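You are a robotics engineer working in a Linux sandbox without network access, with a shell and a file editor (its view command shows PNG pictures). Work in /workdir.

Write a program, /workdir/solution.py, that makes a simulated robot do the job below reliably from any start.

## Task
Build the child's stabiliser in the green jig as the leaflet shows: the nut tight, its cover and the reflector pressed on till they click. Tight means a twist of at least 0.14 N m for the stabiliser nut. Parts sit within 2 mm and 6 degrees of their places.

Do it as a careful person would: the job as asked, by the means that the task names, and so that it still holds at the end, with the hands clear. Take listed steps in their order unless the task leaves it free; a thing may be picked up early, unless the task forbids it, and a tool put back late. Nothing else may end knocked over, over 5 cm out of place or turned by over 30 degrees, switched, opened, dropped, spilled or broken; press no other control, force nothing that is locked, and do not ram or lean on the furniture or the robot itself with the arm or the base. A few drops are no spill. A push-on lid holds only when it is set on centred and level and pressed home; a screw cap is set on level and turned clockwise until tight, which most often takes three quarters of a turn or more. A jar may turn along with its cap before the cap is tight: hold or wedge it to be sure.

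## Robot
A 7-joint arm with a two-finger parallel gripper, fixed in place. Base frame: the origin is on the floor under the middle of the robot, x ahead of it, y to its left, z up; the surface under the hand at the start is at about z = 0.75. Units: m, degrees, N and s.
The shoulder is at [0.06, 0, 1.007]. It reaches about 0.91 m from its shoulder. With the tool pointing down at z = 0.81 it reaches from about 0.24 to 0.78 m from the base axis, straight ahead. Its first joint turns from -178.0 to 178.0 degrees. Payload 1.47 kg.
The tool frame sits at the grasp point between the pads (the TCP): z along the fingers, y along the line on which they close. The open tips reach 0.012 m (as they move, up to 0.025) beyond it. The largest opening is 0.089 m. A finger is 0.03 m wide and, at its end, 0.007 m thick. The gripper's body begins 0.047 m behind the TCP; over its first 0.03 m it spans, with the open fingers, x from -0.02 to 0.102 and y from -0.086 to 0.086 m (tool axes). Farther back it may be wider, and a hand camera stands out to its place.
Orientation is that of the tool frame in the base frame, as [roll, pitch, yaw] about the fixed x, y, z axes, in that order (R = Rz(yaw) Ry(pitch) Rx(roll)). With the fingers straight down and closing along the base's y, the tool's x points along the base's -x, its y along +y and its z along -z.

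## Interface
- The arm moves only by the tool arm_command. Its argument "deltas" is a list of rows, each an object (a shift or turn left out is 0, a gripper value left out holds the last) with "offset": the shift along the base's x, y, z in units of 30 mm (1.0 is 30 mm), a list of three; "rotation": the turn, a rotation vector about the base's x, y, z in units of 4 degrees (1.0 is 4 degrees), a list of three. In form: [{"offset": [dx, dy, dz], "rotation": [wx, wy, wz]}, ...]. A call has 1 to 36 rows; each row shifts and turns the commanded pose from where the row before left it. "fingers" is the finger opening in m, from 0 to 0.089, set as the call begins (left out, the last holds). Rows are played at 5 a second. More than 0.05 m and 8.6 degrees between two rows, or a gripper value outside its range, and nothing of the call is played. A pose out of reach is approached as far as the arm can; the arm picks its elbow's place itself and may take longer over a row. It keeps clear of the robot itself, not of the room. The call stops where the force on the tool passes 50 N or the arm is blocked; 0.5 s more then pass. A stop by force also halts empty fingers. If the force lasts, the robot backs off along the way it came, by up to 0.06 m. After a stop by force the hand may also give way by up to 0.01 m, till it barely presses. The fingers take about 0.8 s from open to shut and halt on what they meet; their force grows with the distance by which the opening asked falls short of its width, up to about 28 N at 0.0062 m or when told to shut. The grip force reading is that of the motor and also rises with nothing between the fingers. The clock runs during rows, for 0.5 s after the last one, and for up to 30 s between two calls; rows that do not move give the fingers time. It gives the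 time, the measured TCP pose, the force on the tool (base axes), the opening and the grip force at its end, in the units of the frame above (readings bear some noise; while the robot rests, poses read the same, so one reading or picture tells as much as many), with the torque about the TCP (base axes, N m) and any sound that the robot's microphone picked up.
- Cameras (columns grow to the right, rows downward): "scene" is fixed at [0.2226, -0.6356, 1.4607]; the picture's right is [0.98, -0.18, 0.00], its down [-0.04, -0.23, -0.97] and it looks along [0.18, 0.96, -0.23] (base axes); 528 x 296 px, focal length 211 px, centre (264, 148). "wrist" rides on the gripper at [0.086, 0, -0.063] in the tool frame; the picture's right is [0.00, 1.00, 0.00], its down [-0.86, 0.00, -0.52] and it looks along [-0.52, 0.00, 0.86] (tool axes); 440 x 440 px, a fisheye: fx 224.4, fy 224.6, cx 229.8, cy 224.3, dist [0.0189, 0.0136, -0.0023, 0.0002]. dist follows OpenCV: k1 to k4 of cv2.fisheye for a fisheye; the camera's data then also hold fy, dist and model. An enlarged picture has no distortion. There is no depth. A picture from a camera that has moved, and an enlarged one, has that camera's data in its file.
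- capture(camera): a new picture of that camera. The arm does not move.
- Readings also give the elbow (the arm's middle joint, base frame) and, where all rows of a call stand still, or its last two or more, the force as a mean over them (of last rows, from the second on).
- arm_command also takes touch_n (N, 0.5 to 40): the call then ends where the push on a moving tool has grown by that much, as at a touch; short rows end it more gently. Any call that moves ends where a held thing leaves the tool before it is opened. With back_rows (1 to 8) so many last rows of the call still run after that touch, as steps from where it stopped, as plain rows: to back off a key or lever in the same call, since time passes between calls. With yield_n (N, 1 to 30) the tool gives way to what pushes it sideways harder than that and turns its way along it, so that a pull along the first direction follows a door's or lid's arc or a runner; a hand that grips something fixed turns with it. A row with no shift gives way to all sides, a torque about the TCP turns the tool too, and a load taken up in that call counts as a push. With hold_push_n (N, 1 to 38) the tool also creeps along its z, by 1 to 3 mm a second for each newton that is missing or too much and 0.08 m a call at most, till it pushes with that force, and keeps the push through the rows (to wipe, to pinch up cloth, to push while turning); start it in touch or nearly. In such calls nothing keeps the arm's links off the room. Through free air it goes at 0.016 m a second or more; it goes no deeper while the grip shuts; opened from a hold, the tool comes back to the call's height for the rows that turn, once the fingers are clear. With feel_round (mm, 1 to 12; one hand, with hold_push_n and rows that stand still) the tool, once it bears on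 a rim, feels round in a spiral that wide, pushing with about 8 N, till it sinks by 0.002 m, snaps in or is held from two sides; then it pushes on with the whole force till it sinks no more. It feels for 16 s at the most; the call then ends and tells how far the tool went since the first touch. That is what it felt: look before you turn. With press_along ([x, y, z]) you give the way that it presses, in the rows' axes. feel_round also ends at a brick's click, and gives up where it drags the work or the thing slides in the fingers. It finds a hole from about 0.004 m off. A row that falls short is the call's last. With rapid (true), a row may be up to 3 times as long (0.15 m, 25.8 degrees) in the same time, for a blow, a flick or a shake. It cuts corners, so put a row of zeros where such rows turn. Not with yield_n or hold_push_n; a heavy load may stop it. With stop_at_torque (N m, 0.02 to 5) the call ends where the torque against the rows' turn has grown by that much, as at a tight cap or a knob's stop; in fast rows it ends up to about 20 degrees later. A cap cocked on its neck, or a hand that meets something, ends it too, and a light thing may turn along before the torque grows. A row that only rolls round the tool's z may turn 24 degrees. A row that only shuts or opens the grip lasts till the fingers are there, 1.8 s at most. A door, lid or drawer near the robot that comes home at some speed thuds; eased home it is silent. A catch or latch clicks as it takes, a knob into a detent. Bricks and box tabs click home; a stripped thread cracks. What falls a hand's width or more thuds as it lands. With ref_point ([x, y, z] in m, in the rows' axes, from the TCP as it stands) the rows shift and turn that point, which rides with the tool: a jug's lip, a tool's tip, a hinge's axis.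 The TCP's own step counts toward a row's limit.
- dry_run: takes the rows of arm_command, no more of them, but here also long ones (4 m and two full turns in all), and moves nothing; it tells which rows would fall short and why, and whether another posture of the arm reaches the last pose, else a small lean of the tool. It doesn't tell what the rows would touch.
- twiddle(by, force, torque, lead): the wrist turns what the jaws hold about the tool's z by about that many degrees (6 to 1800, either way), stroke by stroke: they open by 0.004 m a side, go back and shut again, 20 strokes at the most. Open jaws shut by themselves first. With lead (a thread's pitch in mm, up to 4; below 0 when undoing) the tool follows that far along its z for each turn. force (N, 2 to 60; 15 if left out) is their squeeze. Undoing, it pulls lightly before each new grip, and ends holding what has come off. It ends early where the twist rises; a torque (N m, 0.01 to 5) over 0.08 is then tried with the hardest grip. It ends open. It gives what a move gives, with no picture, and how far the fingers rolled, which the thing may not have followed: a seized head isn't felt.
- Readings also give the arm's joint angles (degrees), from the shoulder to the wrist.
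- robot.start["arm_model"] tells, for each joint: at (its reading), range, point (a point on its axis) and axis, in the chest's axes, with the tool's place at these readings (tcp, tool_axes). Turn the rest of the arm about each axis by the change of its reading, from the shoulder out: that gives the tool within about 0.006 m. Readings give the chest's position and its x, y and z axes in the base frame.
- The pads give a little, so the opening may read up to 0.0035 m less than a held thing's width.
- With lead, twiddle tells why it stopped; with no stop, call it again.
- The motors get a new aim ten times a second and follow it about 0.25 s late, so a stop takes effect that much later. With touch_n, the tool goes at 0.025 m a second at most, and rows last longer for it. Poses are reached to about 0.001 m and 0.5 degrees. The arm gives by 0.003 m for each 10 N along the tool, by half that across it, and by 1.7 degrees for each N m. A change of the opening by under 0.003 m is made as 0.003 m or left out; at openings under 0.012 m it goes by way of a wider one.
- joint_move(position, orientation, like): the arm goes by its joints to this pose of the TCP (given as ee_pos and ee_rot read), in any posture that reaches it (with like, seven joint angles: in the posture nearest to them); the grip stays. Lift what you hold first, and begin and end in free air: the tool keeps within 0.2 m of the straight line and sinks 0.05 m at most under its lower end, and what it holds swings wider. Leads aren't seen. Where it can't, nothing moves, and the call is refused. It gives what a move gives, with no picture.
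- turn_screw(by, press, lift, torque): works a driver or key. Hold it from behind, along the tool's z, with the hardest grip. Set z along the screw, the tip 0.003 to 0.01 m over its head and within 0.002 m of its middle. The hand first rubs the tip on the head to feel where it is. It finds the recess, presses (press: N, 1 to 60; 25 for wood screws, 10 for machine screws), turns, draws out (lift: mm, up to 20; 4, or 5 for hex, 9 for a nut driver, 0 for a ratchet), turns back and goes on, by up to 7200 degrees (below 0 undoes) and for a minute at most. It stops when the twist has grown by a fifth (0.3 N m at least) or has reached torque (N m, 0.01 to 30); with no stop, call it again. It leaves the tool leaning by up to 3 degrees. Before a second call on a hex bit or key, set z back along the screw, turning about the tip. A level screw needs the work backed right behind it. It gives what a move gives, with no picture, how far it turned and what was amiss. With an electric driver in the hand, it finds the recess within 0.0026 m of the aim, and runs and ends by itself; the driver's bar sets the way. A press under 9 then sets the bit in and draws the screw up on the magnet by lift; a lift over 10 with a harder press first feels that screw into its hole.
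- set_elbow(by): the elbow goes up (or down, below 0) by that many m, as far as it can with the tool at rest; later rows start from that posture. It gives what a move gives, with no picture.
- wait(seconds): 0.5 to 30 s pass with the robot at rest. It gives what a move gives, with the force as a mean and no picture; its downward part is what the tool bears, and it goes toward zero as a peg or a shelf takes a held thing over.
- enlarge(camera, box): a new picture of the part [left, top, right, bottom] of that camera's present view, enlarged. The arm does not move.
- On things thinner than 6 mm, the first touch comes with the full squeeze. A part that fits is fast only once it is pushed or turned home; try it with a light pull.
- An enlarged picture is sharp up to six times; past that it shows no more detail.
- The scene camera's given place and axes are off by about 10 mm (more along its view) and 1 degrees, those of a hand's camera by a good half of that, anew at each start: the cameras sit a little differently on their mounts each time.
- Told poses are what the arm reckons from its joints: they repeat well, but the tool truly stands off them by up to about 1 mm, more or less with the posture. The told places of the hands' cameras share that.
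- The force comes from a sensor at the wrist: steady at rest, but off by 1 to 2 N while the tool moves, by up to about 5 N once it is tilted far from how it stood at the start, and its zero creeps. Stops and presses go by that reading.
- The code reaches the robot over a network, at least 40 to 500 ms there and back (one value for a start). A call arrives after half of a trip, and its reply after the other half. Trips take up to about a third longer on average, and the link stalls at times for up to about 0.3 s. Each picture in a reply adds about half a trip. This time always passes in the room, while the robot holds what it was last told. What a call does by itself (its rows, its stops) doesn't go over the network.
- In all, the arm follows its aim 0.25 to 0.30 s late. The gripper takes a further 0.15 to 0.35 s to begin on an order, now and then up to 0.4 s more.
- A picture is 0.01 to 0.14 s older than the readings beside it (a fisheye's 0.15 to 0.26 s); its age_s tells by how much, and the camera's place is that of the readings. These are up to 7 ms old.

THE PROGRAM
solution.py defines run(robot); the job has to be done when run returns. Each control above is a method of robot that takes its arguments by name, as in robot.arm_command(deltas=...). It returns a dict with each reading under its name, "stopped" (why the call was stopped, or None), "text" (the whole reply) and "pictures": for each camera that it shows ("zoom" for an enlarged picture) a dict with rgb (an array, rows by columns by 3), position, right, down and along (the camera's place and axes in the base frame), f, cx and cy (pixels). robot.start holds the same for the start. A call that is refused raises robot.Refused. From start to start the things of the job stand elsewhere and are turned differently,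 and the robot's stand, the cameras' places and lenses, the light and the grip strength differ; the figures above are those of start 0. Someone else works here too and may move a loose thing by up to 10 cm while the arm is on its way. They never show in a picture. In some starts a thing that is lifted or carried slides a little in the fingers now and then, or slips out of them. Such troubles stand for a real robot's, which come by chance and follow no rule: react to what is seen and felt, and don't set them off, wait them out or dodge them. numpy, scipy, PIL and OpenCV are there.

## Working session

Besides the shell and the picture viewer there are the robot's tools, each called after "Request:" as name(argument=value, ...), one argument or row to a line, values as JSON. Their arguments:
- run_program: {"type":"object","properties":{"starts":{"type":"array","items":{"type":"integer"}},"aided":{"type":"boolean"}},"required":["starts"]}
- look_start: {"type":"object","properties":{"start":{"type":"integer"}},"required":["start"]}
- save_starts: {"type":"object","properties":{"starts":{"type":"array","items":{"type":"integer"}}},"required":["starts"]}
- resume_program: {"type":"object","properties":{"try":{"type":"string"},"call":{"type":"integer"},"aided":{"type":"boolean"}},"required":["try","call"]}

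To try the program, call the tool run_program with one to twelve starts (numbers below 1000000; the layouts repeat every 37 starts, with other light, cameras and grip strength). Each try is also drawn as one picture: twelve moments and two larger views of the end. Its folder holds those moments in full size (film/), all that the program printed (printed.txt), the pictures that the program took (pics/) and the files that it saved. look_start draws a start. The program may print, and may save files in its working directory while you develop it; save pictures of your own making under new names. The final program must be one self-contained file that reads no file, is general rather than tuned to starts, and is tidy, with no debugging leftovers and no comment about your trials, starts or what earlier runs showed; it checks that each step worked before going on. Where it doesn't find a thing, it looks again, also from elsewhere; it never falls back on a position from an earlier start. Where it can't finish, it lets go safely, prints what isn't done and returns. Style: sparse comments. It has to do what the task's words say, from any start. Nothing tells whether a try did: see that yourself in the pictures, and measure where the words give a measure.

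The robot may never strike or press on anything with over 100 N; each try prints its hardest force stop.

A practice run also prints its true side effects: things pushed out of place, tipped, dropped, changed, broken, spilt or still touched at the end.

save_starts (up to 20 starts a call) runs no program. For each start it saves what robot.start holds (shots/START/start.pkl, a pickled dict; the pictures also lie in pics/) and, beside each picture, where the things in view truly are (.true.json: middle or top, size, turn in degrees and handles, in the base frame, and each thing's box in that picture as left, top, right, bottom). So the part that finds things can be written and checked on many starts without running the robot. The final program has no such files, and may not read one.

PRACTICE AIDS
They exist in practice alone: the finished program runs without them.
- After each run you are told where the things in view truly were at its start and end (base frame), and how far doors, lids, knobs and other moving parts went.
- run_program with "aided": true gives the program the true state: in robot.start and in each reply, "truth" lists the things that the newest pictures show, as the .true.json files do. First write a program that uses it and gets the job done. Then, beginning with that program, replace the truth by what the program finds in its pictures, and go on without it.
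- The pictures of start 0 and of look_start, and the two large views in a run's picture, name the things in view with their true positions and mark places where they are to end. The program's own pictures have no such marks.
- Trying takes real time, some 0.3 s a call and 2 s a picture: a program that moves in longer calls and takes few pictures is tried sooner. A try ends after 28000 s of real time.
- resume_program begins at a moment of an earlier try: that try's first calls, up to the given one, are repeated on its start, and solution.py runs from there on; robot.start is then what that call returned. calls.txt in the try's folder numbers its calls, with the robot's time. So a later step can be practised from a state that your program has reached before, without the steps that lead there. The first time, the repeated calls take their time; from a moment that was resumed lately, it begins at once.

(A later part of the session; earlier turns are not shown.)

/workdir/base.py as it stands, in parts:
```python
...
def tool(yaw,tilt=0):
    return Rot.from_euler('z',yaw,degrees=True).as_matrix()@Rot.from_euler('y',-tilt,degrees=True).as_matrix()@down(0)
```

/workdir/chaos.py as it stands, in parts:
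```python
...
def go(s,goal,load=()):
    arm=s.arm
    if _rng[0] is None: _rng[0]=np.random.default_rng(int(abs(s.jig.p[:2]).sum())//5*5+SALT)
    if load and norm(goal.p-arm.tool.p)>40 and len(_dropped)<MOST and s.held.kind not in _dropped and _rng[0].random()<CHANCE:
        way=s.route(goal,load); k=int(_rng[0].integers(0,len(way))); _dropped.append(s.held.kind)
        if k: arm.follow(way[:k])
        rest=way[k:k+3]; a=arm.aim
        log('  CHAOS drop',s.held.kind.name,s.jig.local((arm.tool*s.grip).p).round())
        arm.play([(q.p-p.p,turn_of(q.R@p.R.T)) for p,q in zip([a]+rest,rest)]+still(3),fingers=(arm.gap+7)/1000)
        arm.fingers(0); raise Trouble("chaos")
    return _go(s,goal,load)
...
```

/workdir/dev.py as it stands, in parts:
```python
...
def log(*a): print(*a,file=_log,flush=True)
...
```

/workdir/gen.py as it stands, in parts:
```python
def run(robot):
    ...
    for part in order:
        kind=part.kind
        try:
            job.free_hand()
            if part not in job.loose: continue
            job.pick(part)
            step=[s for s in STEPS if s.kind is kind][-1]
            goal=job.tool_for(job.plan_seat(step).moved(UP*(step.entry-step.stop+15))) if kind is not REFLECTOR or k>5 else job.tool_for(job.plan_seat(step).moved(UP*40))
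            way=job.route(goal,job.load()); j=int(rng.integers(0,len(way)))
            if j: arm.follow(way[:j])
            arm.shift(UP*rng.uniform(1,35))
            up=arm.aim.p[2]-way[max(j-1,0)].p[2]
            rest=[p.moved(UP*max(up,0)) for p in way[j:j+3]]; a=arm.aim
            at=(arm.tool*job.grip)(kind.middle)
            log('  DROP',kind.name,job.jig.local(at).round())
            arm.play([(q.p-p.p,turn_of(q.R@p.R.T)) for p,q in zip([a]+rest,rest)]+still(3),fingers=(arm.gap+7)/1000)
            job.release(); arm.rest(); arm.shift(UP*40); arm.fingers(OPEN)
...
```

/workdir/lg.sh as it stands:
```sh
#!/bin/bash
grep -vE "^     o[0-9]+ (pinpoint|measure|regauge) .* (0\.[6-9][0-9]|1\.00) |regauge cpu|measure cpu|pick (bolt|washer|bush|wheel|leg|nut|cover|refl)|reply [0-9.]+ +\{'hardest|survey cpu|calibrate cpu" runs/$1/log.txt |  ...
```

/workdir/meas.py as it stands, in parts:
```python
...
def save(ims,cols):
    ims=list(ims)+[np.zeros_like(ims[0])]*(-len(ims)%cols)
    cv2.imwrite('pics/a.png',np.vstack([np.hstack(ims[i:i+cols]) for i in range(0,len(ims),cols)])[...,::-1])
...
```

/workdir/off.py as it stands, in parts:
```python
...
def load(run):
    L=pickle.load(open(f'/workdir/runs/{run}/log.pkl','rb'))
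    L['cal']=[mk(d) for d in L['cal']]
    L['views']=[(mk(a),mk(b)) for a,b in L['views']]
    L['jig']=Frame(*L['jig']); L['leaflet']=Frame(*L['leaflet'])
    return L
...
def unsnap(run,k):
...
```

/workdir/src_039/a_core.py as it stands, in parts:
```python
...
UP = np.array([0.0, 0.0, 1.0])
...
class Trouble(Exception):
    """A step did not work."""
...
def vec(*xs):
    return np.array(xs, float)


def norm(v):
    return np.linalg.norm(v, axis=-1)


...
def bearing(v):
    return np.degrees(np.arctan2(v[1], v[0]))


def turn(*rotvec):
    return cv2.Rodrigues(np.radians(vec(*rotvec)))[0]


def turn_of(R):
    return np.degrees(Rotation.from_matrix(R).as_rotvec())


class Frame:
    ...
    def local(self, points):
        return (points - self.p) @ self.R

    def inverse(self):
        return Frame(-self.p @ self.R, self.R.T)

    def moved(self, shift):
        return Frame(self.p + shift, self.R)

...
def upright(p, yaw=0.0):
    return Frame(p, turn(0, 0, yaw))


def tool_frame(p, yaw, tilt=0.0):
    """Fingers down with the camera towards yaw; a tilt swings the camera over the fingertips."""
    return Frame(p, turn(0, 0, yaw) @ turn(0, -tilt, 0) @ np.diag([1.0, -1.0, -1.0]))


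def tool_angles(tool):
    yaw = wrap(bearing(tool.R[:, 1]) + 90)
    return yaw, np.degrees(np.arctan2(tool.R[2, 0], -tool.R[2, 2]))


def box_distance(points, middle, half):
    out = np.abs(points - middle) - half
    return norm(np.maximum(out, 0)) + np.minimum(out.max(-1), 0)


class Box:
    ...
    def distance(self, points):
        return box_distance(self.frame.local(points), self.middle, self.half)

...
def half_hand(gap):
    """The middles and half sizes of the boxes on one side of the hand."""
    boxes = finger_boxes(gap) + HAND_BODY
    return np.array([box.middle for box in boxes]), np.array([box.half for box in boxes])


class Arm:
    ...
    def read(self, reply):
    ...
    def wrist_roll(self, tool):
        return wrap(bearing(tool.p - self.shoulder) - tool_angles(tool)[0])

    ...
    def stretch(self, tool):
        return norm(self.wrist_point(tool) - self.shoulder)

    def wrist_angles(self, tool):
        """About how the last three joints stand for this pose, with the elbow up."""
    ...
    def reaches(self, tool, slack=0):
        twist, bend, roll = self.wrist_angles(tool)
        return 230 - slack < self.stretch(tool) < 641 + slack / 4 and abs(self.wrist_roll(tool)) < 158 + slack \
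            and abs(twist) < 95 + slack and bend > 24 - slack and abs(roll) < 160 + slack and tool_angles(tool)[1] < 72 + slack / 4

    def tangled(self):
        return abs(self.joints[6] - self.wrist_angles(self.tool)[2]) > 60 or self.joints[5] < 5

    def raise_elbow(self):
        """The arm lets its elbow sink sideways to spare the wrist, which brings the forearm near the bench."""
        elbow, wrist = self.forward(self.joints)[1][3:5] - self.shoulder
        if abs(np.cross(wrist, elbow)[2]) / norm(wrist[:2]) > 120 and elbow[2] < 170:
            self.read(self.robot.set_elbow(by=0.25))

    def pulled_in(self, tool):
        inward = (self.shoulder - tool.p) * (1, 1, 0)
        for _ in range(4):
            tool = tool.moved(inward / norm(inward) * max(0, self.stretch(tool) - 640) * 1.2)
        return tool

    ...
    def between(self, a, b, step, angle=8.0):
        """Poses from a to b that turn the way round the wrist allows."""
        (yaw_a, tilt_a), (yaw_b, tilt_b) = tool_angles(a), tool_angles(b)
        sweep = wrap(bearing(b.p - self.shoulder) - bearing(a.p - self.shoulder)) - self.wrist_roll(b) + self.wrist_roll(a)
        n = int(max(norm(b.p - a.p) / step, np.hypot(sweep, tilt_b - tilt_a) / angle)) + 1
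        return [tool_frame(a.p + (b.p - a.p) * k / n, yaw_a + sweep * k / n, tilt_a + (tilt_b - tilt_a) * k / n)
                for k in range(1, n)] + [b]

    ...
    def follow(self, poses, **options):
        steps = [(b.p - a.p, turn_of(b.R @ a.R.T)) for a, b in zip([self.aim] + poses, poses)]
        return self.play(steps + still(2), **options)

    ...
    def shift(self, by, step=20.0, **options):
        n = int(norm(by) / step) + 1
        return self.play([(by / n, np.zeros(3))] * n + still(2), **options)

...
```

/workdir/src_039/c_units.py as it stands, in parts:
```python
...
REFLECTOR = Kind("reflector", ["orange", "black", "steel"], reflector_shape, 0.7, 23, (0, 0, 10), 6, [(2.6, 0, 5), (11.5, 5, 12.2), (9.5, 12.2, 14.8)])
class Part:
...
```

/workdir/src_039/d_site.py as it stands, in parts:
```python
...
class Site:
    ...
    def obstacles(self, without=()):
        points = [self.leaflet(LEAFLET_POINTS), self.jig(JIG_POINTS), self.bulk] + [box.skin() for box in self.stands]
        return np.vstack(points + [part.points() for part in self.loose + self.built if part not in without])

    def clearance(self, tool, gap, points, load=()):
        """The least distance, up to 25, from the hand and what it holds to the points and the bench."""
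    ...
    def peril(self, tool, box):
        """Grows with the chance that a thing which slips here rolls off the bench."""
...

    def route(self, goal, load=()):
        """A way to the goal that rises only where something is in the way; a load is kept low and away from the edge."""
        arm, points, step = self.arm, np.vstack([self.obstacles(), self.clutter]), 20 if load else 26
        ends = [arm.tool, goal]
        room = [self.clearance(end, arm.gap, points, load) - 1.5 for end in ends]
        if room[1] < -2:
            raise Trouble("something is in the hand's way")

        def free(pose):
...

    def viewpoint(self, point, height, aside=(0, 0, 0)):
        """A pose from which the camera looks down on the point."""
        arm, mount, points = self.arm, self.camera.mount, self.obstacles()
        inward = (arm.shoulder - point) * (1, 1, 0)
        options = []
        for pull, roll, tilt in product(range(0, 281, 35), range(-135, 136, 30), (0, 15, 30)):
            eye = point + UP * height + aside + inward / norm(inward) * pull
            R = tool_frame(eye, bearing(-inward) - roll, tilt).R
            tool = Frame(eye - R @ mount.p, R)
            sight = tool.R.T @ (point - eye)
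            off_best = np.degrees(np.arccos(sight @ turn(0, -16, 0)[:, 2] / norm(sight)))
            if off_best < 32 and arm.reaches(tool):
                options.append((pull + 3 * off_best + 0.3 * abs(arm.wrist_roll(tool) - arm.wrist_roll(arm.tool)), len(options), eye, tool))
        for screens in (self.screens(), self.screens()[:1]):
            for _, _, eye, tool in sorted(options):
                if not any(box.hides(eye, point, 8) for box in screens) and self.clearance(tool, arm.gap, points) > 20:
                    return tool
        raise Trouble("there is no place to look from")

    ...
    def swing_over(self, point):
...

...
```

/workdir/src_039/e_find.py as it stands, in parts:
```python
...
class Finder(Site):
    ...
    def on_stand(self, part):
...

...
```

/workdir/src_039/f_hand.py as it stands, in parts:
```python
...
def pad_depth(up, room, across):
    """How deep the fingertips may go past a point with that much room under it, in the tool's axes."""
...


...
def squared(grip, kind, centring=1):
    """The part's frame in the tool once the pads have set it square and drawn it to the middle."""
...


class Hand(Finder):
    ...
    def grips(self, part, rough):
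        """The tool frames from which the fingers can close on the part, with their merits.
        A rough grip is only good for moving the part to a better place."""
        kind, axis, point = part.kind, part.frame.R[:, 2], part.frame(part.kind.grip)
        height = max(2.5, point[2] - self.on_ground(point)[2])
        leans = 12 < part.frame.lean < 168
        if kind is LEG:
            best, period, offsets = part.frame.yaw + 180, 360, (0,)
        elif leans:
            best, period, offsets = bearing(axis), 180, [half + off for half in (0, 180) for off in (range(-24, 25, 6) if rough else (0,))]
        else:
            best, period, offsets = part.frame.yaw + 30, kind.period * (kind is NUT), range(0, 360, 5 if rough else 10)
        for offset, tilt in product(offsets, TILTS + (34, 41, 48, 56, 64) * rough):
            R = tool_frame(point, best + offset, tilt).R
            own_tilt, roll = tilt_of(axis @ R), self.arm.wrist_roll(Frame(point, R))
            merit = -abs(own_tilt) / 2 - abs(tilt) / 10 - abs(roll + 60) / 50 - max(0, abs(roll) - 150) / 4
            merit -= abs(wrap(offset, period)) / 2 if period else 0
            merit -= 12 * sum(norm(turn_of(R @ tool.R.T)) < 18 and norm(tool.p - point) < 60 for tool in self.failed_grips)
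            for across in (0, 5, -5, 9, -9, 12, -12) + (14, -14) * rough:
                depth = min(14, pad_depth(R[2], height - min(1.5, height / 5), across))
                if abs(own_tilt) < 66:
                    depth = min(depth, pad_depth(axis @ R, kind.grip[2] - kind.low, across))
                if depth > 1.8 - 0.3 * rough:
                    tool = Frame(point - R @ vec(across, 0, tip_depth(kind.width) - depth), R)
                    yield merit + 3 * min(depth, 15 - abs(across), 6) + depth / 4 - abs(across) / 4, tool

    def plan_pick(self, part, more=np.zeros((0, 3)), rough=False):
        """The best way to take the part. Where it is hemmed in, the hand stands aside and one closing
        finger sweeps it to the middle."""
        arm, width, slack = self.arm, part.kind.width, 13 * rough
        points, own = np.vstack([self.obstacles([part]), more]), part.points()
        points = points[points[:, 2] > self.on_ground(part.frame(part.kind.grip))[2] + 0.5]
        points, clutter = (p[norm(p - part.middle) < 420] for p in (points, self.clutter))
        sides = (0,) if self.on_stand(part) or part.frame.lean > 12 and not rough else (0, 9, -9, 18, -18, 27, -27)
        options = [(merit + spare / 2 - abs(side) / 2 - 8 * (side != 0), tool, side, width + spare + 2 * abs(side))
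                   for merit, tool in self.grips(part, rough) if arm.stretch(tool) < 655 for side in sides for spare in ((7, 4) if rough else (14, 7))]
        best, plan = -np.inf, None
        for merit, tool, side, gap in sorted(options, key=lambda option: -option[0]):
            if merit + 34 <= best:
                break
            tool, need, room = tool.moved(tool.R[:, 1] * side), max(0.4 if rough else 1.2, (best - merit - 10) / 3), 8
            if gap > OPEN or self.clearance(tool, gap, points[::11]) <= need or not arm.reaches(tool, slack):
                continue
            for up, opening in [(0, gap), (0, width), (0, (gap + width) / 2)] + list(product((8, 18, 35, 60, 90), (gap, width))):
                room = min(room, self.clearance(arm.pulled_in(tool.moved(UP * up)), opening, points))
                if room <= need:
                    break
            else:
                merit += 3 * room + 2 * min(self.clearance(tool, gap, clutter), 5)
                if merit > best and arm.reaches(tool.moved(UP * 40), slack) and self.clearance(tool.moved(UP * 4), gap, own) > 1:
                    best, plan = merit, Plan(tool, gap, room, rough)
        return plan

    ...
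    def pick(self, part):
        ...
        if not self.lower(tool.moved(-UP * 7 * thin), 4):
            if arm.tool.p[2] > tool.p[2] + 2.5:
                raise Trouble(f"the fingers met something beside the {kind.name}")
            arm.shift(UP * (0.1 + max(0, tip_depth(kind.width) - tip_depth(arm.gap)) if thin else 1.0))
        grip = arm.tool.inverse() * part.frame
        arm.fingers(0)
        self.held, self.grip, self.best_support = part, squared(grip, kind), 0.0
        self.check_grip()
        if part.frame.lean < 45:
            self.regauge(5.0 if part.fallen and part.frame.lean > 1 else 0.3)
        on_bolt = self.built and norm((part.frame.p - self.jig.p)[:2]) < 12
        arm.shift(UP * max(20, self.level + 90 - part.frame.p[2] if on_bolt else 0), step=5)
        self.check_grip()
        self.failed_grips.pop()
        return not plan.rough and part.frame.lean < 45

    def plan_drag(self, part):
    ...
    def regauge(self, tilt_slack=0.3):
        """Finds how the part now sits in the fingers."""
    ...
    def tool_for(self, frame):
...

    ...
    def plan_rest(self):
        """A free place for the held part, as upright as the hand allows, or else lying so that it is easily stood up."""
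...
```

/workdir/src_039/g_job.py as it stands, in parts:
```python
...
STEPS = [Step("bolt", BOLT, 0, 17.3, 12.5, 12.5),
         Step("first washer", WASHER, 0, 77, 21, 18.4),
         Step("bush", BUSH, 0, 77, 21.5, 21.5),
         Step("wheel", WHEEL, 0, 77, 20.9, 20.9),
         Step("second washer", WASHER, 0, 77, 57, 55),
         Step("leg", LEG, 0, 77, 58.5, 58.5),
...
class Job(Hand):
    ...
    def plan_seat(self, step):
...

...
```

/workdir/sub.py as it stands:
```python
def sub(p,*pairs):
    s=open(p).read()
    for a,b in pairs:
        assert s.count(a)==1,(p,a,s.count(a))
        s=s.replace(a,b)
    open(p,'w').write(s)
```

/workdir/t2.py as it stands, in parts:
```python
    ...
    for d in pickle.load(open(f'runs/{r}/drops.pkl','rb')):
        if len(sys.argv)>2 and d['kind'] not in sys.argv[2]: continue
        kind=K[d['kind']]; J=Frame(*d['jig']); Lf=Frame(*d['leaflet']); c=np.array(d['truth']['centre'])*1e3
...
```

View /workdir/runs/039_start19/film.png

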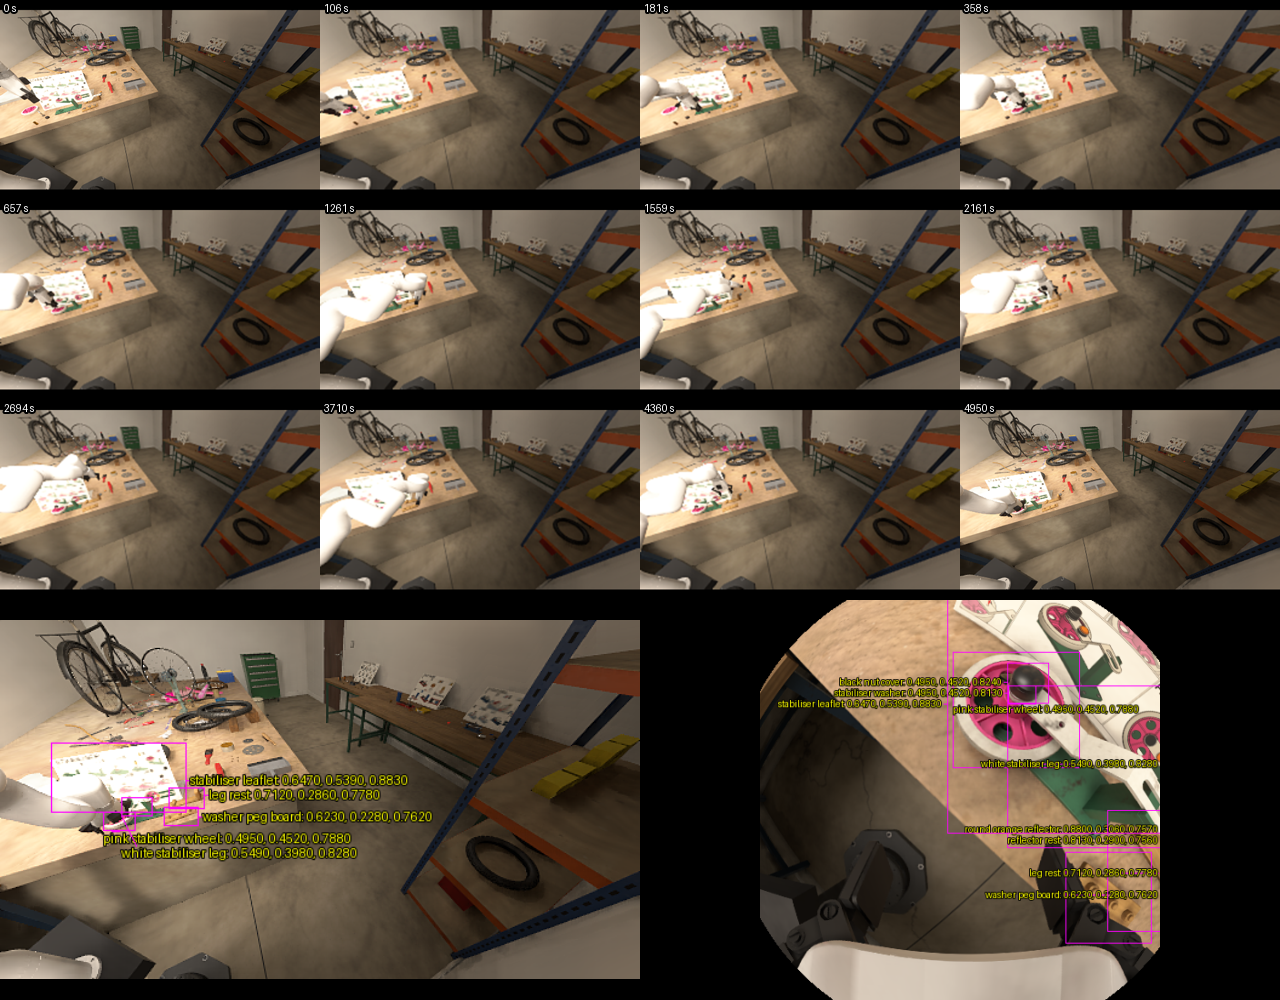

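```bash
cd /workdir && ./lg.sh 039_start15 150 | sed -n '/press_home cover/,$p' | head -12; cat > t33.py <<'E'
from off import *
import json
for k in range(20):
    o=None
    for f in sorted(glob.glob(f'runs/*_start{k}/log.txt'))[::-1]:
        for l in open(f):
            if 'survey cpu' in l and 'refl[' in l: o=l.split('refl')[1].split()[0]; break
        if o:
            j=[l for l in open(f) if 'calibrate cpu' in l]
            if j:
                p=np.array(j[0].split('[')[1].split(']')[0].split(','),float); yaw=float(j[0].split('float64(')[1].split(')')[0]) if 'float64' in j[0] else -45
                q=upright(p,yaw)(np.array(eval(o.split('^')[0]),float)); print(k,o,'dist %.0f'%norm(q[:2]-(60,0)),'jig dist %.0f'%norm(p[:2]-(60,0)))
                break
E
python3 t33.py
```

```text
[759s] press_home cover
 plan_pick cpu 0.3 reflector angles [90. 20.] gap 37 room 7.3 pad [-12. 0. 21.8]
[784s] insert reflector
 TROUBLE in insert there is no free way for the hand s1
[792s] put_down
 plan_rest cpu 0.1 [432. -43.9 0.] lean 0 tool [150. 20.]
 TROUBLE in put_down there is no free way for the hand s2
[797s] put_down
 plan_rest cpu 0.1 [432. -43.9 0.] lean 0 tool [150. 20.]
 TROUBLE in put_down there is no free way for the hand s3
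[802s] put_down
 plan_rest cpu 0.1 [432. -43.9 0.] lean 0 tool [150. 20.]
0 [42,-23,8] dist 511 jig dist 529
1 [189,43,0] dist 683 jig dist 631
2 [158,37,0] dist 582 jig dist 527
3 [313,197,0] dist 693 jig dist 504
4 [336,181,0] dist 807 jig dist 582
5 [185,-72,0] dist 472 jig dist 531
6 [189,-65,0] dist 577 jig dist 582
7 [96,-10,8] dist 573 jig dist 577
8 [298,99,0] dist 718 jig dist 581
9 [406,60,0] dist 590 jig dist 504
10 [198,-62,0] dist 437 jig dist 482
11 [375,191,0] dist 784 jig dist 531
12 [77,-17,8] dist 514 jig dist 527
13 [354,205,0] dist 869 jig dist 638
14 [66,8,8] dist 588 jig dist 589
15 [323,193,0] dist 738 jig dist 552
16 [320,193,0] dist 861 jig dist 631
17 [153,-77,0] dist 471 jig dist 527
18 [177,19,0] dist 541 jig dist 479
19 [351,159,0] dist 856 jig dist 627
```

```bash
cd /workdir && cat > t34.py <<'E'
from off import *
s=unsnap('039_start15',1); arm=s.arm
step=s.todo[0]
print(s.jig.local(arm.tool.p),np.round(tool_angles(arm.tool)),s.jig.yaw,arm.gap,'leaflet',s.jig.local(s.leaflet.p),s.leaflet.yaw)
goal=s.tool_for(s.plan_seat(step).moved(UP*18)); print(s.jig.local(goal.p),np.round(tool_angles(goal)),arm.wrist_roll(arm.tool),arm.wrist_roll(goal))
pts=np.vstack([s.obstacles(),s.clutter]); load=s.load()
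for up in (0,10,30,60,100,150,200,300):
    p=arm.pulled_in(arm.tool.moved(UP*up)); print(up,round(s.clearance(p,arm.gap,pts,load),1),arm.reaches(p,16),round(arm.stretch(p)),arm.wrist_angles(p).round(),round(arm.wrist_roll(p)))
for front in (0,-50):
    ends=[arm.tool,goal]
    stops = [ends[0]] + [end.moved(s.jig.R[:, 1] * (front - s.jig.local(end.p)[1])) for end in ends if s.jig.local(end.p)[1] > front + 10] + [goal]
    track = [ends[0]] + [pose for a, b in zip(stops, stops[1:]) for pose in arm.between(a, b, 20)]
    for p in track[::2]: print(s.jig.local(p.p).round(),np.round(tool_angles(p)),[(round(s.clearance(arm.pulled_in(p.moved(UP*u)),arm.gap,pts,load)),int(arm.reaches(arm.pulled_in(p.moved(UP*u)),16))) for u in (0,30,80,150,250)],round(arm.wrist_roll(p)))
    break
E
python3 t34.py
```

```text
[319.84 196.12  54.15] [90. 20.] -44.90420853264031 22.9 leaflet [55.49 82.59  0.  ] -45.0108308578675
[ 37.79   0.19 110.74] [135.  20.] -57.60352779142356 -76.6384884870954
0 14.1 True 623 [ 22.  56. -74.] -58
10 12.7 True 623 [ 21.  57. -74.] -58
30 9.4 True 624 [ 21.  59. -73.] -58
60 10.3 True 627 [ 20.  62. -72.] -58
100 -4.7 True 633 [ 19.  68. -70.] -58
150 11.9 True 639 [ 19.  74. -67.] -58
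200 25.0 True 638 [ 18.  78. -66.] -58
300 25.0 True 637 [ 18.  88. -64.] -58
[320. 196.  54.] [90. 20.] [(14, 1), (9, 1), (2, 1), (12, 1), (25, 1)] -58
[320. 157.  54.] [90. 20.] [(7, 1), (-4, 1), (-7, 1), (21, 1), (25, 1)] -58
[320. 118.  54.] [90. 20.] [(-10, 1), (-1, 1), (15, 1), (25, 1), (25, 1)] -59
[320.  78.  54.] [90. 20.] [(9, 1), (24, 1), (25, 1), (25, 1), (25, 1)] -60
[320.  39.  54.] [90. 20.] [(12, 1), (17, 1), (25, 1), (25, 1), (25, 1)] -61
[320.   0.  54.] [90. 20.] [(4, 1), (14, 1), (25, 1), (25, 1), (25, 1)] -62
[282.   0.  62.] [96. 20.] [(14, 1), (25, 1), (25, 1), (25, 1), (25, 1)] -64
[245.   0.  69.] [102.  20.] [(15, 1), (25, 1), (25, 1), (25, 1), (25, 1)] -66
[207.   0.  77.] [108.  20.] [(21, 1), (14, 1), (25, 1), (25, 1), (25, 1)] -68
[169.   0.  84.] [114.  20.] [(-4, 1), (-4, 1), (25, 1), (25, 1), (25, 1)] -70
[132.   0.  92.] [120.  20.] [(-7, 1), (-4, 1), (25, 1), (25, 1), (25, 1)] -72
[94.  0. 99.] [126.  20.] [(-4, 1), (-1, 1), (25, 1), (25, 1), (25, 1)] -74
[ 57.   0. 107.] [132.  20.] [(3, 1), (23, 1), (25, 1), (25, 1), (25, 1)] -76
```

```bash
cd /workdir && python3 - <<'E'
from sub import sub
s=open('src/d_site.py').read()
a=s.index('    def route(self, goal, load=()):'); b=s.index('    def viewpoint(')
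new='''    def route(self, start, goal, load, points):
        """A way to the goal that rises only where something is in the way, or None. A load is kept low and away from the edge."""
        arm, ends, step = self.arm, [start, goal], 20 if load else 26
        room = [self.clearance(end, arm.gap, points, load) - 1.5 for end in ends]

        def free(pose):
            need = [r + 0.2 * norm((pose.p - end.p)[:2]) + 0.3 * norm(turn_of(pose.R @ end.R.T)) for r, end in zip(room, ends)]
            if min(norm((pose.p - end.p)[:2]) for end in ends) < 1:
                need = [n - np.clip(r - 2, 0, 14) for n, r in zip(need, room)]
            return (arm.reaches(pose, 16) or min(norm((pose.p - end.p)[:2]) for end in ends) < 30) \\
                and self.clearance(pose, arm.gap, points, load) > min(14, *need)

        def lifted(pose, z):
            return pose if any(pose is end and z == end.p[2] for end in ends) else arm.pulled_in(pose.moved(UP * (z - pose.p[2])))

        def lowest(pose):
            floor = min(end.p[2] for end in ends) if load and pose not in ends else pose.p[2]
            return next((z for z in np.arange(floor, self.level + 450, 7) if pose in ends or free(lifted(pose, z))), np.inf)

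        ways = []
        for front in (np.inf, 0, -30, -50, -70) if load else (np.inf, 0, -50):
            stops = [start] + [end.moved(self.jig.R[:, 1] * (front - self.jig.local(end.p)[1]))
                               for end in ends if self.jig.local(end.p)[1] > front + 10] + [goal]
            track = [start] + [pose for a, b in zip(stops, stops[1:]) for pose in arm.between(a, b, step)]
            heights, k = np.array([lowest(pose) for pose in track]), np.arange(len(track))
            heights = (heights - 1.5 * step * np.maximum(np.abs(k - k[:, None]) - 1, 0)).max(1)
            for extra in (0, 15, 40, 80) if np.isfinite(heights).all() else ():
                stops = [start] + [lifted(pose, z + extra) for pose, z in zip(track, heights)] + [goal]
                way = [pose for a, b in zip(stops, stops[1:]) for pose in arm.between(a, b, step + 1, 8.3)]
                if all(free(pose) for pose in way):
                    ways.append((sum(self.peril(pose, load[0]) if load else 4 for pose in way) + (not load) * max(pose.p[2] for pose in way), way))
                    break
        return min(ways, key=lambda way: way[0])[1] if ways else None

    def way_out(self, end, load, points):
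        """The poses of a short move from the end to where the hand has room to rise."""
        arm, (yaw, tilt) = self.arm, tool_angles(end)
        need = min(self.clearance(end, arm.gap, points, load) - 1.5, 4)
        for length, swing, rise, heading in product((0, 25, 50, 80, 120), (0, 25, -25, 50, -50), (20, 0, 60), range(0, 360, 30)):
            out = arm.pulled_in(tool_frame(upright(end.p, heading)(length, 0, rise), yaw + swing, tilt))
            if (length or not heading) and arm.reaches(out, 16) \\
                    and all(self.clearance(arm.pulled_in(out.moved(UP * up)), arm.gap, points, load) > 16 for up in range(0, 300, 20)):
                way = arm.between(end, out, 8, 4)
                if all(self.clearance(pose, arm.gap, points, load) > need for pose in way):
                    return [end] + way
        raise Trouble("the hand is hemmed in")

    def way_to(self, goal, load=()):
        points = np.vstack([self.obstacles(), self.clutter])
        if self.clearance(goal, self.arm.gap, points, load) < -0.5:
            raise Trouble("something is in the hand's way")
        way = self.route(self.arm.tool, goal, load, points)
        if way:
            return way
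        first, last = (self.way_out(end, load, points) for end in (self.arm.tool, goal))
        way = self.route(first[-1], last[-1], load, points)
        if not way:
            raise Trouble("there is no free way for the hand")
        return first[1:] + way + last[-2::-1]

    def go(self, goal, load=()):
        arm = self.arm
        if not load and arm.tangled():
            arm.shift(UP * max(5, self.level + 330 - arm.tool.p[2]))
            self.swing_over(self.jig(0, -60, 0))
        way = self.way_to(goal, load)
        rows = 7 if max(tool_angles(pose)[1] for pose in way) > 40 else 34
        for k in range(0, len(way), rows):
            arm.raise_elbow()
            if not arm.follow(way[k:k + rows]):
                break
        if norm(arm.tool.p - goal.p) + norm(turn_of(arm.tool.R @ goal.R.T)) > 8 or arm.reply["stopped"]:
            raise Trouble("the move ended early")

'''
open('src/d_site.py','w').write(s[:a]+new+s[b:])
sub('src/f_hand.py',
("""        elif leans:
""","""        elif leans and not (rough and part.frame.lean < 45):
"""),
("pad_depth(axis @ R, kind.grip[2] - kind.low, across)","pad_depth(axis @ R, kind.grip[2] - min(kind.low, 1 if rough else 99), across)"),
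("sides = (0,) if self.on_stand(part) or part.frame.lean > 12 and not rough else","sides = (0,) if self.on_stand(part) or part.kind is REFLECTOR or part.frame.lean > 12 and not rough else"),
("""        if part.frame.lean < 45:
            self.regauge(""","""        good = not plan.rough and part.frame.lean < 45
        if good:
            self.regauge("""),
("        return not plan.rough and part.frame.lean < 45\n","        return good\n"))
E
sed -i 's/s.route(goal,load)/s.way_to(goal,load)/' chaos.py; sed -i 's/job.route(/job.way_to(/' gen.py
cat > t35.py <<'E'
from off import *
import copy
from multiprocessing import Pool
cv2.setNumThreads(1)
JIGS=[(0.46,0.346),(0.495,0.452),(0.318,0.489),(0.389,0.488),(0.424,0.382),(0.53,0.42),(0.39,0.35)]
def moved_site(d):
    s=unsnap('039_start19',2); d=np.r_[vec(*d)*1e3-s.jig.p[:2],0]
    s.jig=s.jig.moved(d); s.leaflet=s.leaflet.moved(d); s.bulk=s.bulk+d; s.clutter=s.clutter+d; s.bare[:,:3]+=d
    for p in s.built: p.frame=p.frame.moved(d)
    for b in s.stands: b.frame=b.frame.moved(d)
    s.held=None; s.loose=[]; s.failed_grips=[]; return s
def one(seed):
    rng=np.random.default_rng(seed)
    while True:
        s=moved_site(JIGS[rng.integers(len(JIGS))]); arm=s.arm
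        s.leaflet=s.leaflet.moved(s.jig.R@vec(rng.uniform(-10,8),rng.uniform(-10,5),0))
        a=rng.uniform(0,360); q=upright((340,110,0),a)(rng.uniform(40,105),0,0); p=s.jig(q); dist=norm((p-arm.shoulder)[:2])
        if dist<885 and s.leaflet.local(p)[0]>235: break
    lean=29*(rng.random()<0.3); R=turn(0,0,rng.uniform(0,360))@turn(0,lean,0)
    F=Frame(p-UP*(REFLECTOR.body@R[2]).min(),R); part=Part(REFLECTOR,F,lean>0); s.loose=[part]
    arm.tool=tool_frame(s.jig(0,0,130),135,0); arm.gap=35; out=[seed,q[:2].round(),round(dist),lean]; t=time.process_time()
    def go(g,load=()): w=s.way_to(g,load); arm.tool=g; return len(w)
    try:
        st='view'; go(s.viewpoint(part.middle+UP*5,170))
        plan=s.plan_pick(part)
        if plan is None or plan.room<3: plan=max(plan,s.plan_pick(part,rough=True),key=lambda plan: plan.room-plan.rough if plan else -9)
        if plan is None: return out+['NOPLAN']
        out+=[np.round(tool_angles(plan.tool)),round(plan.room,1),'R'*plan.rough,plan.tool.local(F(REFLECTOR.grip)).round(1)]
        arm.gap=plan.gap; st='in'; go(plan.tool.moved(UP*33)); s.loose=[]
        s.held=part; s.grip=squared(plan.tool.inverse()*F,REFLECTOR); arm.gap=23; arm.tool=plan.tool.moved(UP*20)
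        if not plan.rough:
            try: st='seat'; f=s.plan_seat(STEPS[-1]); st='out'; out+=[go(s.tool_for(f.moved(UP*18)),s.load())]; return out+['ok',round(time.process_time()-t)]
            except Trouble as e: out+=[st+' '+str(e)]
        st='rest'; f=s.plan_rest(); st='out2'; out+=[go(s.tool_for(f.moved(UP*18)),s.load()),round(f.lean)]
        return out+['ok',round(time.process_time()-t)]
    except (Trouble,Lost) as e: return out+['FAIL',st,str(e)]
if __name__=='__main__':
    s=unsnap('039_start15',1); t=time.time(); w=s.way_to(s.tool_for(s.plan_seat(s.todo[0]).moved(UP*18)),s.load()); print(len(w),time.time()-t,[s.jig.local(p.p).round().tolist() for p in w[::4]])
    with Pool(2) as p: R=p.map(one,range(int(sys.argv[1]),int(sys.argv[2])),1)
    for r in sorted(R,key=lambda r:r[2]):
        if r[-2]!='ok' or r[2]>830 or len(sys.argv)>3: print(*r)
    print(sum(r[-2]=='ok' for r in R),len(R))
E
python3 t35.py 0 120
```

```text
45 8.604436159133911 [[323.0, 195.0, 57.0], [337.0, 191.0, 68.0], [344.0, 171.0, 74.0], [344.0, 95.0, 74.0], [344.0, 57.0, 109.0], [325.0, 0.0, 109.0], [267.0, 0.0, 74.0], [220.0, 0.0, 122.0], [172.0, 0.0, 151.0], [95.0, 0.0, 151.0], [38.0, 0.0, 131.0], [38.0, 0.0, 111.0]]
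9 [355.  25.] 585 0 NOPLAN
26 [319.  20.] 585 0 NOPLAN
56 [328.  36.] 587 29 NOPLAN
61 [323.  44.] 593 0 NOPLAN
75 [300.  18.] 616 0 NOPLAN
46 [352.  38.] 618 0 NOPLAN
38 [332.  27.] 639 0 NOPLAN
88 [309.  33.] 641 29 NOPLAN
48 [312.  33.] 660 0 NOPLAN
34 [298.  52.] 670 0 NOPLAN
107 [333.  38.] 676 29 NOPLAN
69 [333.  39.] 677 0 NOPLAN
114 [317.  34.] 728 0 NOPLAN
74 [303.  43.] 730 0 NOPLAN
37 [322.  52.] 746 0 NOPLAN
8 [363.  16.] 758 0 NOPLAN
80 [354.  23.] 759 29 NOPLAN
22 [300.  53.] 760 0 NOPLAN
64 [300. 197.] 797 29 FAIL view there is no place to look from
78 [373.  55.] 797 0 NOPLAN
27 [295. 200.] 800 0 FAIL view there is no place to look from
53 [383.  91.] 832 0 [10. 30.] 4.5 R [-9.   0.  18.6] 34 0 ok 6
47 [422. 172.] 837 0 [-13.  45.] 1.1 R [-5.   0.  22.9] 39 0 ok 4
20 [425. 103.] 838 0 [-10.  38.] 2.2  [-12.   -0.   22.2] 29 ok 4
60 [436. 104.] 845 0 NOPLAN
59 [303. 146.] 846 29 NOPLAN
2 [394. 130.] 847 0 [-13.  45.] 4.7 R [-9.  -0.  18.9] 36 0 ok 6
50 [395. 101.] 847 0 [18. 34.] 4.6 R [-5.  -0.  21.4] 38 0 ok 6
17 [304. 150.] 849 0 NOPLAN
73 [394. 105.] 850 29 [33. 41.] 0.4 R [-9.  0. 19.] 41 0 ok 4
82 [406. 102.] 853 0 [26. 38.] 0.4 R [-5. -0. 22.] 40 0 ok 5
96 [436.  86.] 856 29 NOPLAN
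105 [358. 164.] 863 0 [15. 45.] 5.2 R [-9.  -0.  18.9] 39 0 ok 4
30 [391. 152.] 866 0 [ 0. 48.] 2.8 R [-9.   0.  18.9] 37 0 ok 7
83 [318. 168.] 872 29 NOPLAN
0 [432. 120.] 882 0 NOPLAN
93 120
```

```bash
cd /workdir && python3 - <<'E'
from sub import sub
sub('t35.py',("if dist<885 and s.leaflet.local(p)[0]>235: break","if dist<885 and s.leaflet.local(p)[0]>238 and min(b.distance(p+UP*3) for b in s.stands)>28 and q[0]<425: break"),
("    s=unsnap('039_start15',1); t=time.time(); w=s.way_to(s.tool_for(s.plan_seat(s.todo[0]).moved(UP*18)),s.load()); print(len(w),time.time()-t,[s.jig.local(p.p).round().tolist() for p in w[::4]])\n",""),
("or r[2]>830","or r[2]>860"))
E
python3 t35.py 0 240; cat > t36.py <<'E'
from off import *
s=unsnap('039_start19',2)
img=np.full((700,900,3),255,np.uint8)
def P(p): q=s.jig.local(p); return (int((q[0]-120)*2),int(700-(q[1]+110)*2))
for p in s.obstacles(): cv2.circle(img,P(p),1,(0,0,0),-1)
for p in s.clutter: cv2.circle(img,P(p),3,(0,160,0),-1)
for p in s.bulk: cv2.circle(img,P(p),2,(255,0,0) if p[2]-s.level<30 else (255,150,0) if p[2]-s.level<60 else (0,0,255),-1)
Image.fromarray(img).save('pics/a.png')
E
python3 t36.py
```

```text
Still running in the background as job /tmp/bash_jobs.1000/7665a2a2dd2b (pid 9965).
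```

View /workdir/pics/a.png

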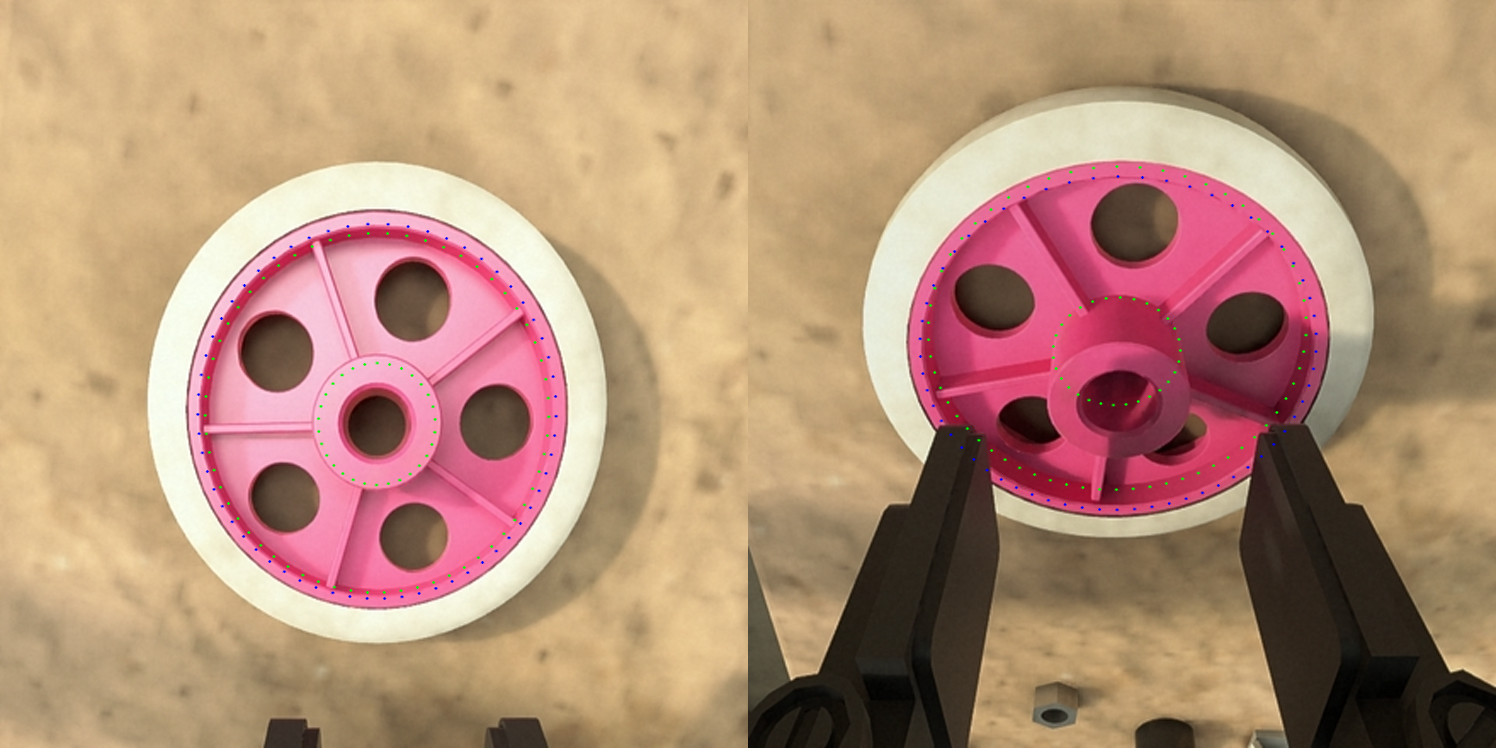

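```bash
cat /tmp/bash_jobs.1000/7665a2a2dd2b/stdout
```

```text
194 [305. 205.] 745 0 FAIL view there is no place to look from
64 [300. 197.] 797 29 FAIL view there is no place to look from
27 [295. 200.] 800 0 FAIL view there is no place to look from
185 [294. 150.] 827 29 NOPLAN
88 [319. 159.] 844 29 NOPLAN
59 [303. 146.] 846 29 NOPLAN
17 [304. 150.] 849 0 NOPLAN
212 [316. 174.] 856 29 NOPLAN
175 [386. 123.] 861 0 [-5. 45.] 0.7 R [-9.   0.  18.9] 42 0 ok 10
56 [290. 171.] 863 29 NOPLAN
105 [358. 164.] 863 0 [15. 45.] 5.2 R [-9.  -0.  18.9] 39 0 ok 5
46 [383. 129.] 865 0 [-3. 45.] 1.1 R [-5.   0.  22.9] 41 0 ok 6
30 [391. 152.] 866 0 [ 0. 48.] 2.8 R [-9.   0.  18.9] 37 0 ok 6
195 [315. 185.] 867 29 NOPLAN
204 [346. 150.] 867 29 NOPLAN
239 [399. 150.] 867 29 [-2. 48.] 3.3 R [-9. -0. 19.] 41 0 ok 9
83 [318. 168.] 872 29 NOPLAN
207 [321. 191.] 874 0 NOPLAN
211 [350. 182.] 877 29 NOPLAN
130 [364. 153.] 878 29 [ 9. 48.] 1.3 R [-9. -0. 19.] 48 0 ok 9
182 [339. 193.] 883 0 NOPLAN
71 [364. 185.] 884 29 NOPLAN
224 240
```

View /workdir/pics/a.png

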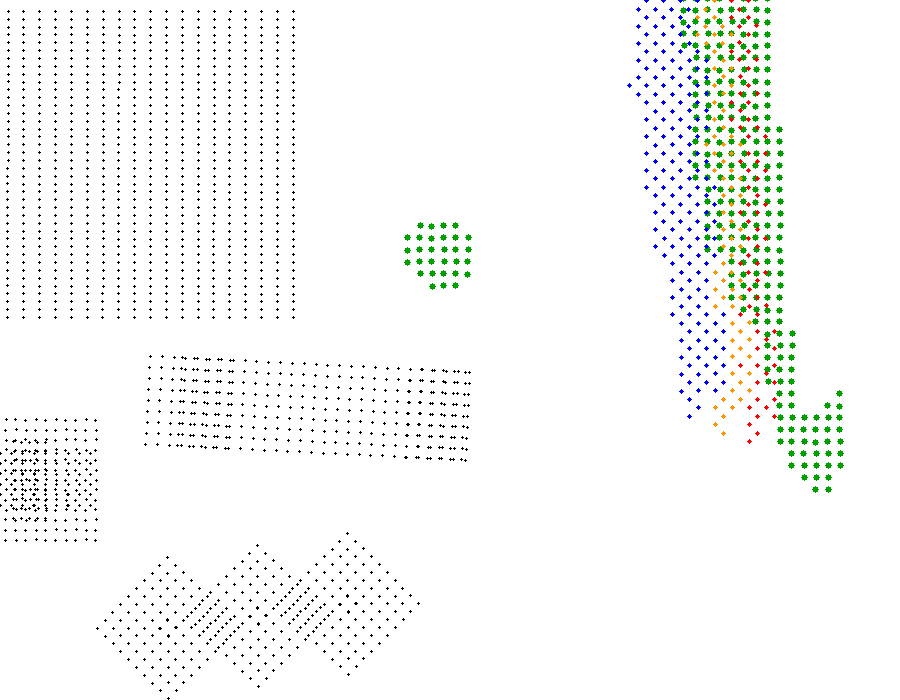

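```bash
cd /workdir && python3 - <<'E'
from sub import sub
sub('src/f_hand.py',
("""                if abs(own_tilt) < 66:
                    depth = min(depth, pad_depth(axis @ R, kind.grip[2] - min(kind.low, 1 if rough else 99), across))
""","""                if abs(own_tilt) < 66 and not rough:
                    depth = min(depth, pad_depth(axis @ R, kind.grip[2] - kind.low, across))
"""),
("""        sides = (0,) if self.on_stand(part) or part.kind is REFLECTOR or part.frame.lean > 12 and not rough else (0, 9, -9, 18, -18, 27, -27)
        options = [(merit + spare / 2 - abs(side) / 2 - 8 * (side != 0), tool""","""        rolls = part.kind is REFLECTOR or part.frame.lean > 12
        sides = (0,) if self.on_stand(part) or rolls and not rough else (0, 9, -9, 18, -18, 27, -27)
        options = [(merit + spare / 2 - abs(side) / 2 - (8 + 16 * rolls) * (side != 0), tool"""))
sub('src/d_site.py',
("""        inward = (arm.shoulder - point) * (1, 1, 0)
        options = []
        for pull, roll, tilt in product(range(0, 281, 35), range(-135, 136, 30), (0, 15, 30)):
            eye = point + UP * height + aside + inward / norm(inward) * pull
            R = tool_frame(eye, bearing(-inward) - roll, tilt).R
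""","""        over, options = upright(point + UP * height + aside, bearing(point - arm.shoulder)), []
        for pull, side, roll, tilt in product(range(0, 281, 35), (0, 60, -60), range(-135, 136, 30), (0, 15, 30)):
            eye = over(-pull, side, 0)
            R = tool_frame(eye, over.yaw - roll, tilt).R
"""),
("options.append((pull + 3 * off_best","options.append((pull + 2 * abs(side) + 3 * off_best"))
sub('t35.py',("range(int(sys.argv[1]),int(sys.argv[2]))","eval(sys.argv[1])"),("len(sys.argv)>3","len(sys.argv)>2"))
E
python3 t35.py "[194,64,27,185,88,59,17,212,175,56,105,46,195,204,83,207,211,130,182,71]" all
```

```text
194 [305. 205.] 745 0 [91. 52.] 5.0  [-12.   -0.   22.3] 48 ok 14
64 [300. 197.] 797 29 [85. 52.] 5.0 R [-9.  -0.  18.9] 22 0 ok 5
27 [295. 200.] 800 0 [69. 52.] 1.5 R [ -9.  -27.   18.8] 22 0 ok 10
185 [294. 150.] 827 29 NOPLAN
88 [319. 159.] 844 29 NOPLAN
59 [303. 146.] 846 29 NOPLAN
17 [304. 150.] 849 0 NOPLAN
212 [316. 174.] 856 29 NOPLAN
175 [386. 123.] 861 0 [-5. 45.] 0.7 R [-9.   0.  18.9] 42 0 ok 9
56 [290. 171.] 863 29 NOPLAN
105 [358. 164.] 863 0 [15. 45.] 5.2 R [-9.  -0.  18.9] 39 0 ok 7
46 [383. 129.] 865 0 [-3. 45.] 1.1 R [-5.   0.  22.9] 41 0 ok 8
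195 [315. 185.] 867 29 NOPLAN
204 [346. 150.] 867 29 NOPLAN
83 [318. 168.] 872 29 NOPLAN
207 [321. 191.] 874 0 NOPLAN
211 [350. 182.] 877 29 NOPLAN
130 [364. 153.] 878 29 [ 9. 48.] 1.3 R [-9. -0. 19.] 48 0 ok 10
182 [339. 193.] 883 0 NOPLAN
71 [364. 185.] 884 29 NOPLAN
7 20
```

```bash
cd /workdir && cat > t37.py <<'E'
from t35 import *
def setup(seed):
    rng=np.random.default_rng(seed)
    while True:
        s=moved_site(JIGS[rng.integers(len(JIGS))]); arm=s.arm
        s.leaflet=s.leaflet.moved(s.jig.R@vec(rng.uniform(-10,8),rng.uniform(-10,5),0))
        a=rng.uniform(0,360); q=upright((340,110,0),a)(rng.uniform(40,105),0,0); p=s.jig(q); dist=norm((p-arm.shoulder)[:2])
        if dist<885 and s.leaflet.local(p)[0]>238 and min(b.distance(p+UP*3) for b in s.stands)>28 and q[0]<425: break
    lean=29*(rng.random()<0.3); R=turn(0,0,rng.uniform(0,360))@turn(0,lean,0)
    F=Frame(p-UP*(REFLECTOR.body@R[2]).min(),R); part=Part(REFLECTOR,F,lean>0); return s,part
for seed in (204,211,207,88):
    s,part=setup(seed); pts=s.obstacles(); pts=pts[norm(pts-part.middle)<420]; res=[]
    for m,tool in s.grips(part,True):
        if s.arm.stretch(tool)<650:
            c=s.clearance(tool,27,pts); mm,h=half_hand(27); L=tool.local(pts); L[:,1]=abs(L[:,1]); 
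            if c>-15:
                D=box_distance(L[::2,None],mm,h); i,j=np.unravel_index(D.argmin(),D.shape)
                res.append((round(c,1),np.round(tool_angles(tool)).tolist(),round(s.arm.stretch(tool)),s.arm.reaches(tool,13),s.arm.reaches(tool.moved(UP*40),13),s.arm.wrist_angles(tool).round().tolist(),int(j),s.jig.local(pts[::2][i]).round().tolist(),round(D.min(),1),round(s.clearance(tool.moved(UP*4),27,part.points()),1)))
    print(seed)
    for r in sorted(res,reverse=True)[:6]: print('  ',*r)
E
python3 t37.py
```

```text
204
   0.4 [21.0, 48.0] 648 False True [7.0, 17.0, -8.0] 13 [325.0, 55.0, 38.0] 0.4 2.0
   -0.2 [21.0, 52.0] 644 False False [16.0, 7.0, -18.0] 5 [271.0, 120.0, 68.0] -0.2 2.0
   -1.2 [21.0, 48.0] 646 False True [8.0, 13.0, -10.0] 13 [325.0, 55.0, 50.0] 0.4 2.0
   -2.1 [21.0, 41.0] 648 False True [4.0, 26.0, -6.0] 5 [271.0, 128.0, 82.0] -1.6 2.1
   -2.1 [16.0, 45.0] 646 False True [-7.0, 18.0, 9.0] 10 [271.0, 120.0, 68.0] -2.1 1.9
   -2.1 [16.0, 41.0] 649 False True [-5.0, 26.0, 6.0] 10 [271.0, 120.0, 68.0] -2.1 1.9
211
   2.1 [31.0, 41.0] 649 False False [14.0, 30.0, -20.0] 4 [274.0, 123.0, 89.0] 2.1 1.9
   0.8 [36.0, 45.0] 649 False True [27.0, 26.0, -36.0] 13 [347.0, 54.0, 56.0] 0.8 1.9
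   0.8 [31.0, 45.0] 647 False True [21.0, 20.0, -27.0] 13 [336.0, 55.0, 56.0] 0.8 1.9
   -0.5 [31.0, 48.0] 649 False True [22.0, 21.0, -27.0] 13 [336.0, 55.0, 56.0] -0.5 2.1
   -1.8 [31.0, 48.0] 646 False True [28.0, 16.0, -34.0] 13 [325.0, 55.0, 56.0] -1.1 1.9
   -2.2 [36.0, 48.0] 648 False True [34.0, 21.0, -43.0] 13 [336.0, 55.0, 56.0] -1.8 1.7
207
   -2.6 [41.0, 45.0] 648 False True [33.0, 26.0, -45.0] 5 [257.0, 127.0, 75.0] -1.3 2.0
   -3.0 [41.0, 48.0] 648 False True [39.0, 24.0, -50.0] 4 [265.0, 131.0, 82.0] -3.0 2.0
   -3.1 [41.0, 48.0] 643 True True [47.0, 20.0, -59.0] 5 [265.0, 131.0, 82.0] -1.4 2.0
   -3.5 [46.0, 48.0] 647 False True [47.0, 26.0, -62.0] 5 [265.0, 123.0, 68.0] -2.6 2.0
   -3.5 [36.0, 60.0] 641 False False [113.0, 12.0, -120.0] 11 [265.0, 131.0, 82.0] -3.5 2.0
   -3.8 [36.0, 56.0] 637 True True [96.0, 11.0, -104.0] 4 [265.0, 123.0, 68.0] -3.2 2.0
88
   -1.5 [47.0, 41.0] 640 True True [38.0, 29.0, -55.0] 6 [259.0, 117.0, 75.0] -1.5 1.2
   -1.6 [47.0, 38.0] 647 False True [29.0, 35.0, -46.0] 6 [259.0, 117.0, 75.0] -1.3 1.2
   -2.0 [42.0, 45.0] 629 True True [51.0, 19.0, -65.0] 13 [325.0, 50.0, 56.0] -2.0 1.1
   -2.1 [42.0, 52.0] 619 True True [91.0, 16.0, -104.0] 13 [324.0, 28.0, 56.0] -2.1 1.2
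   -2.1 [42.0, 48.0] 624 True True [67.0, 17.0, -81.0] 13 [324.0, 39.0, 56.0] -2.1 1.2
   -2.1 [42.0, 45.0] 617 True True [61.0, 17.0, -75.0] 13 [324.0, 39.0, 56.0] -2.1 1.0
```

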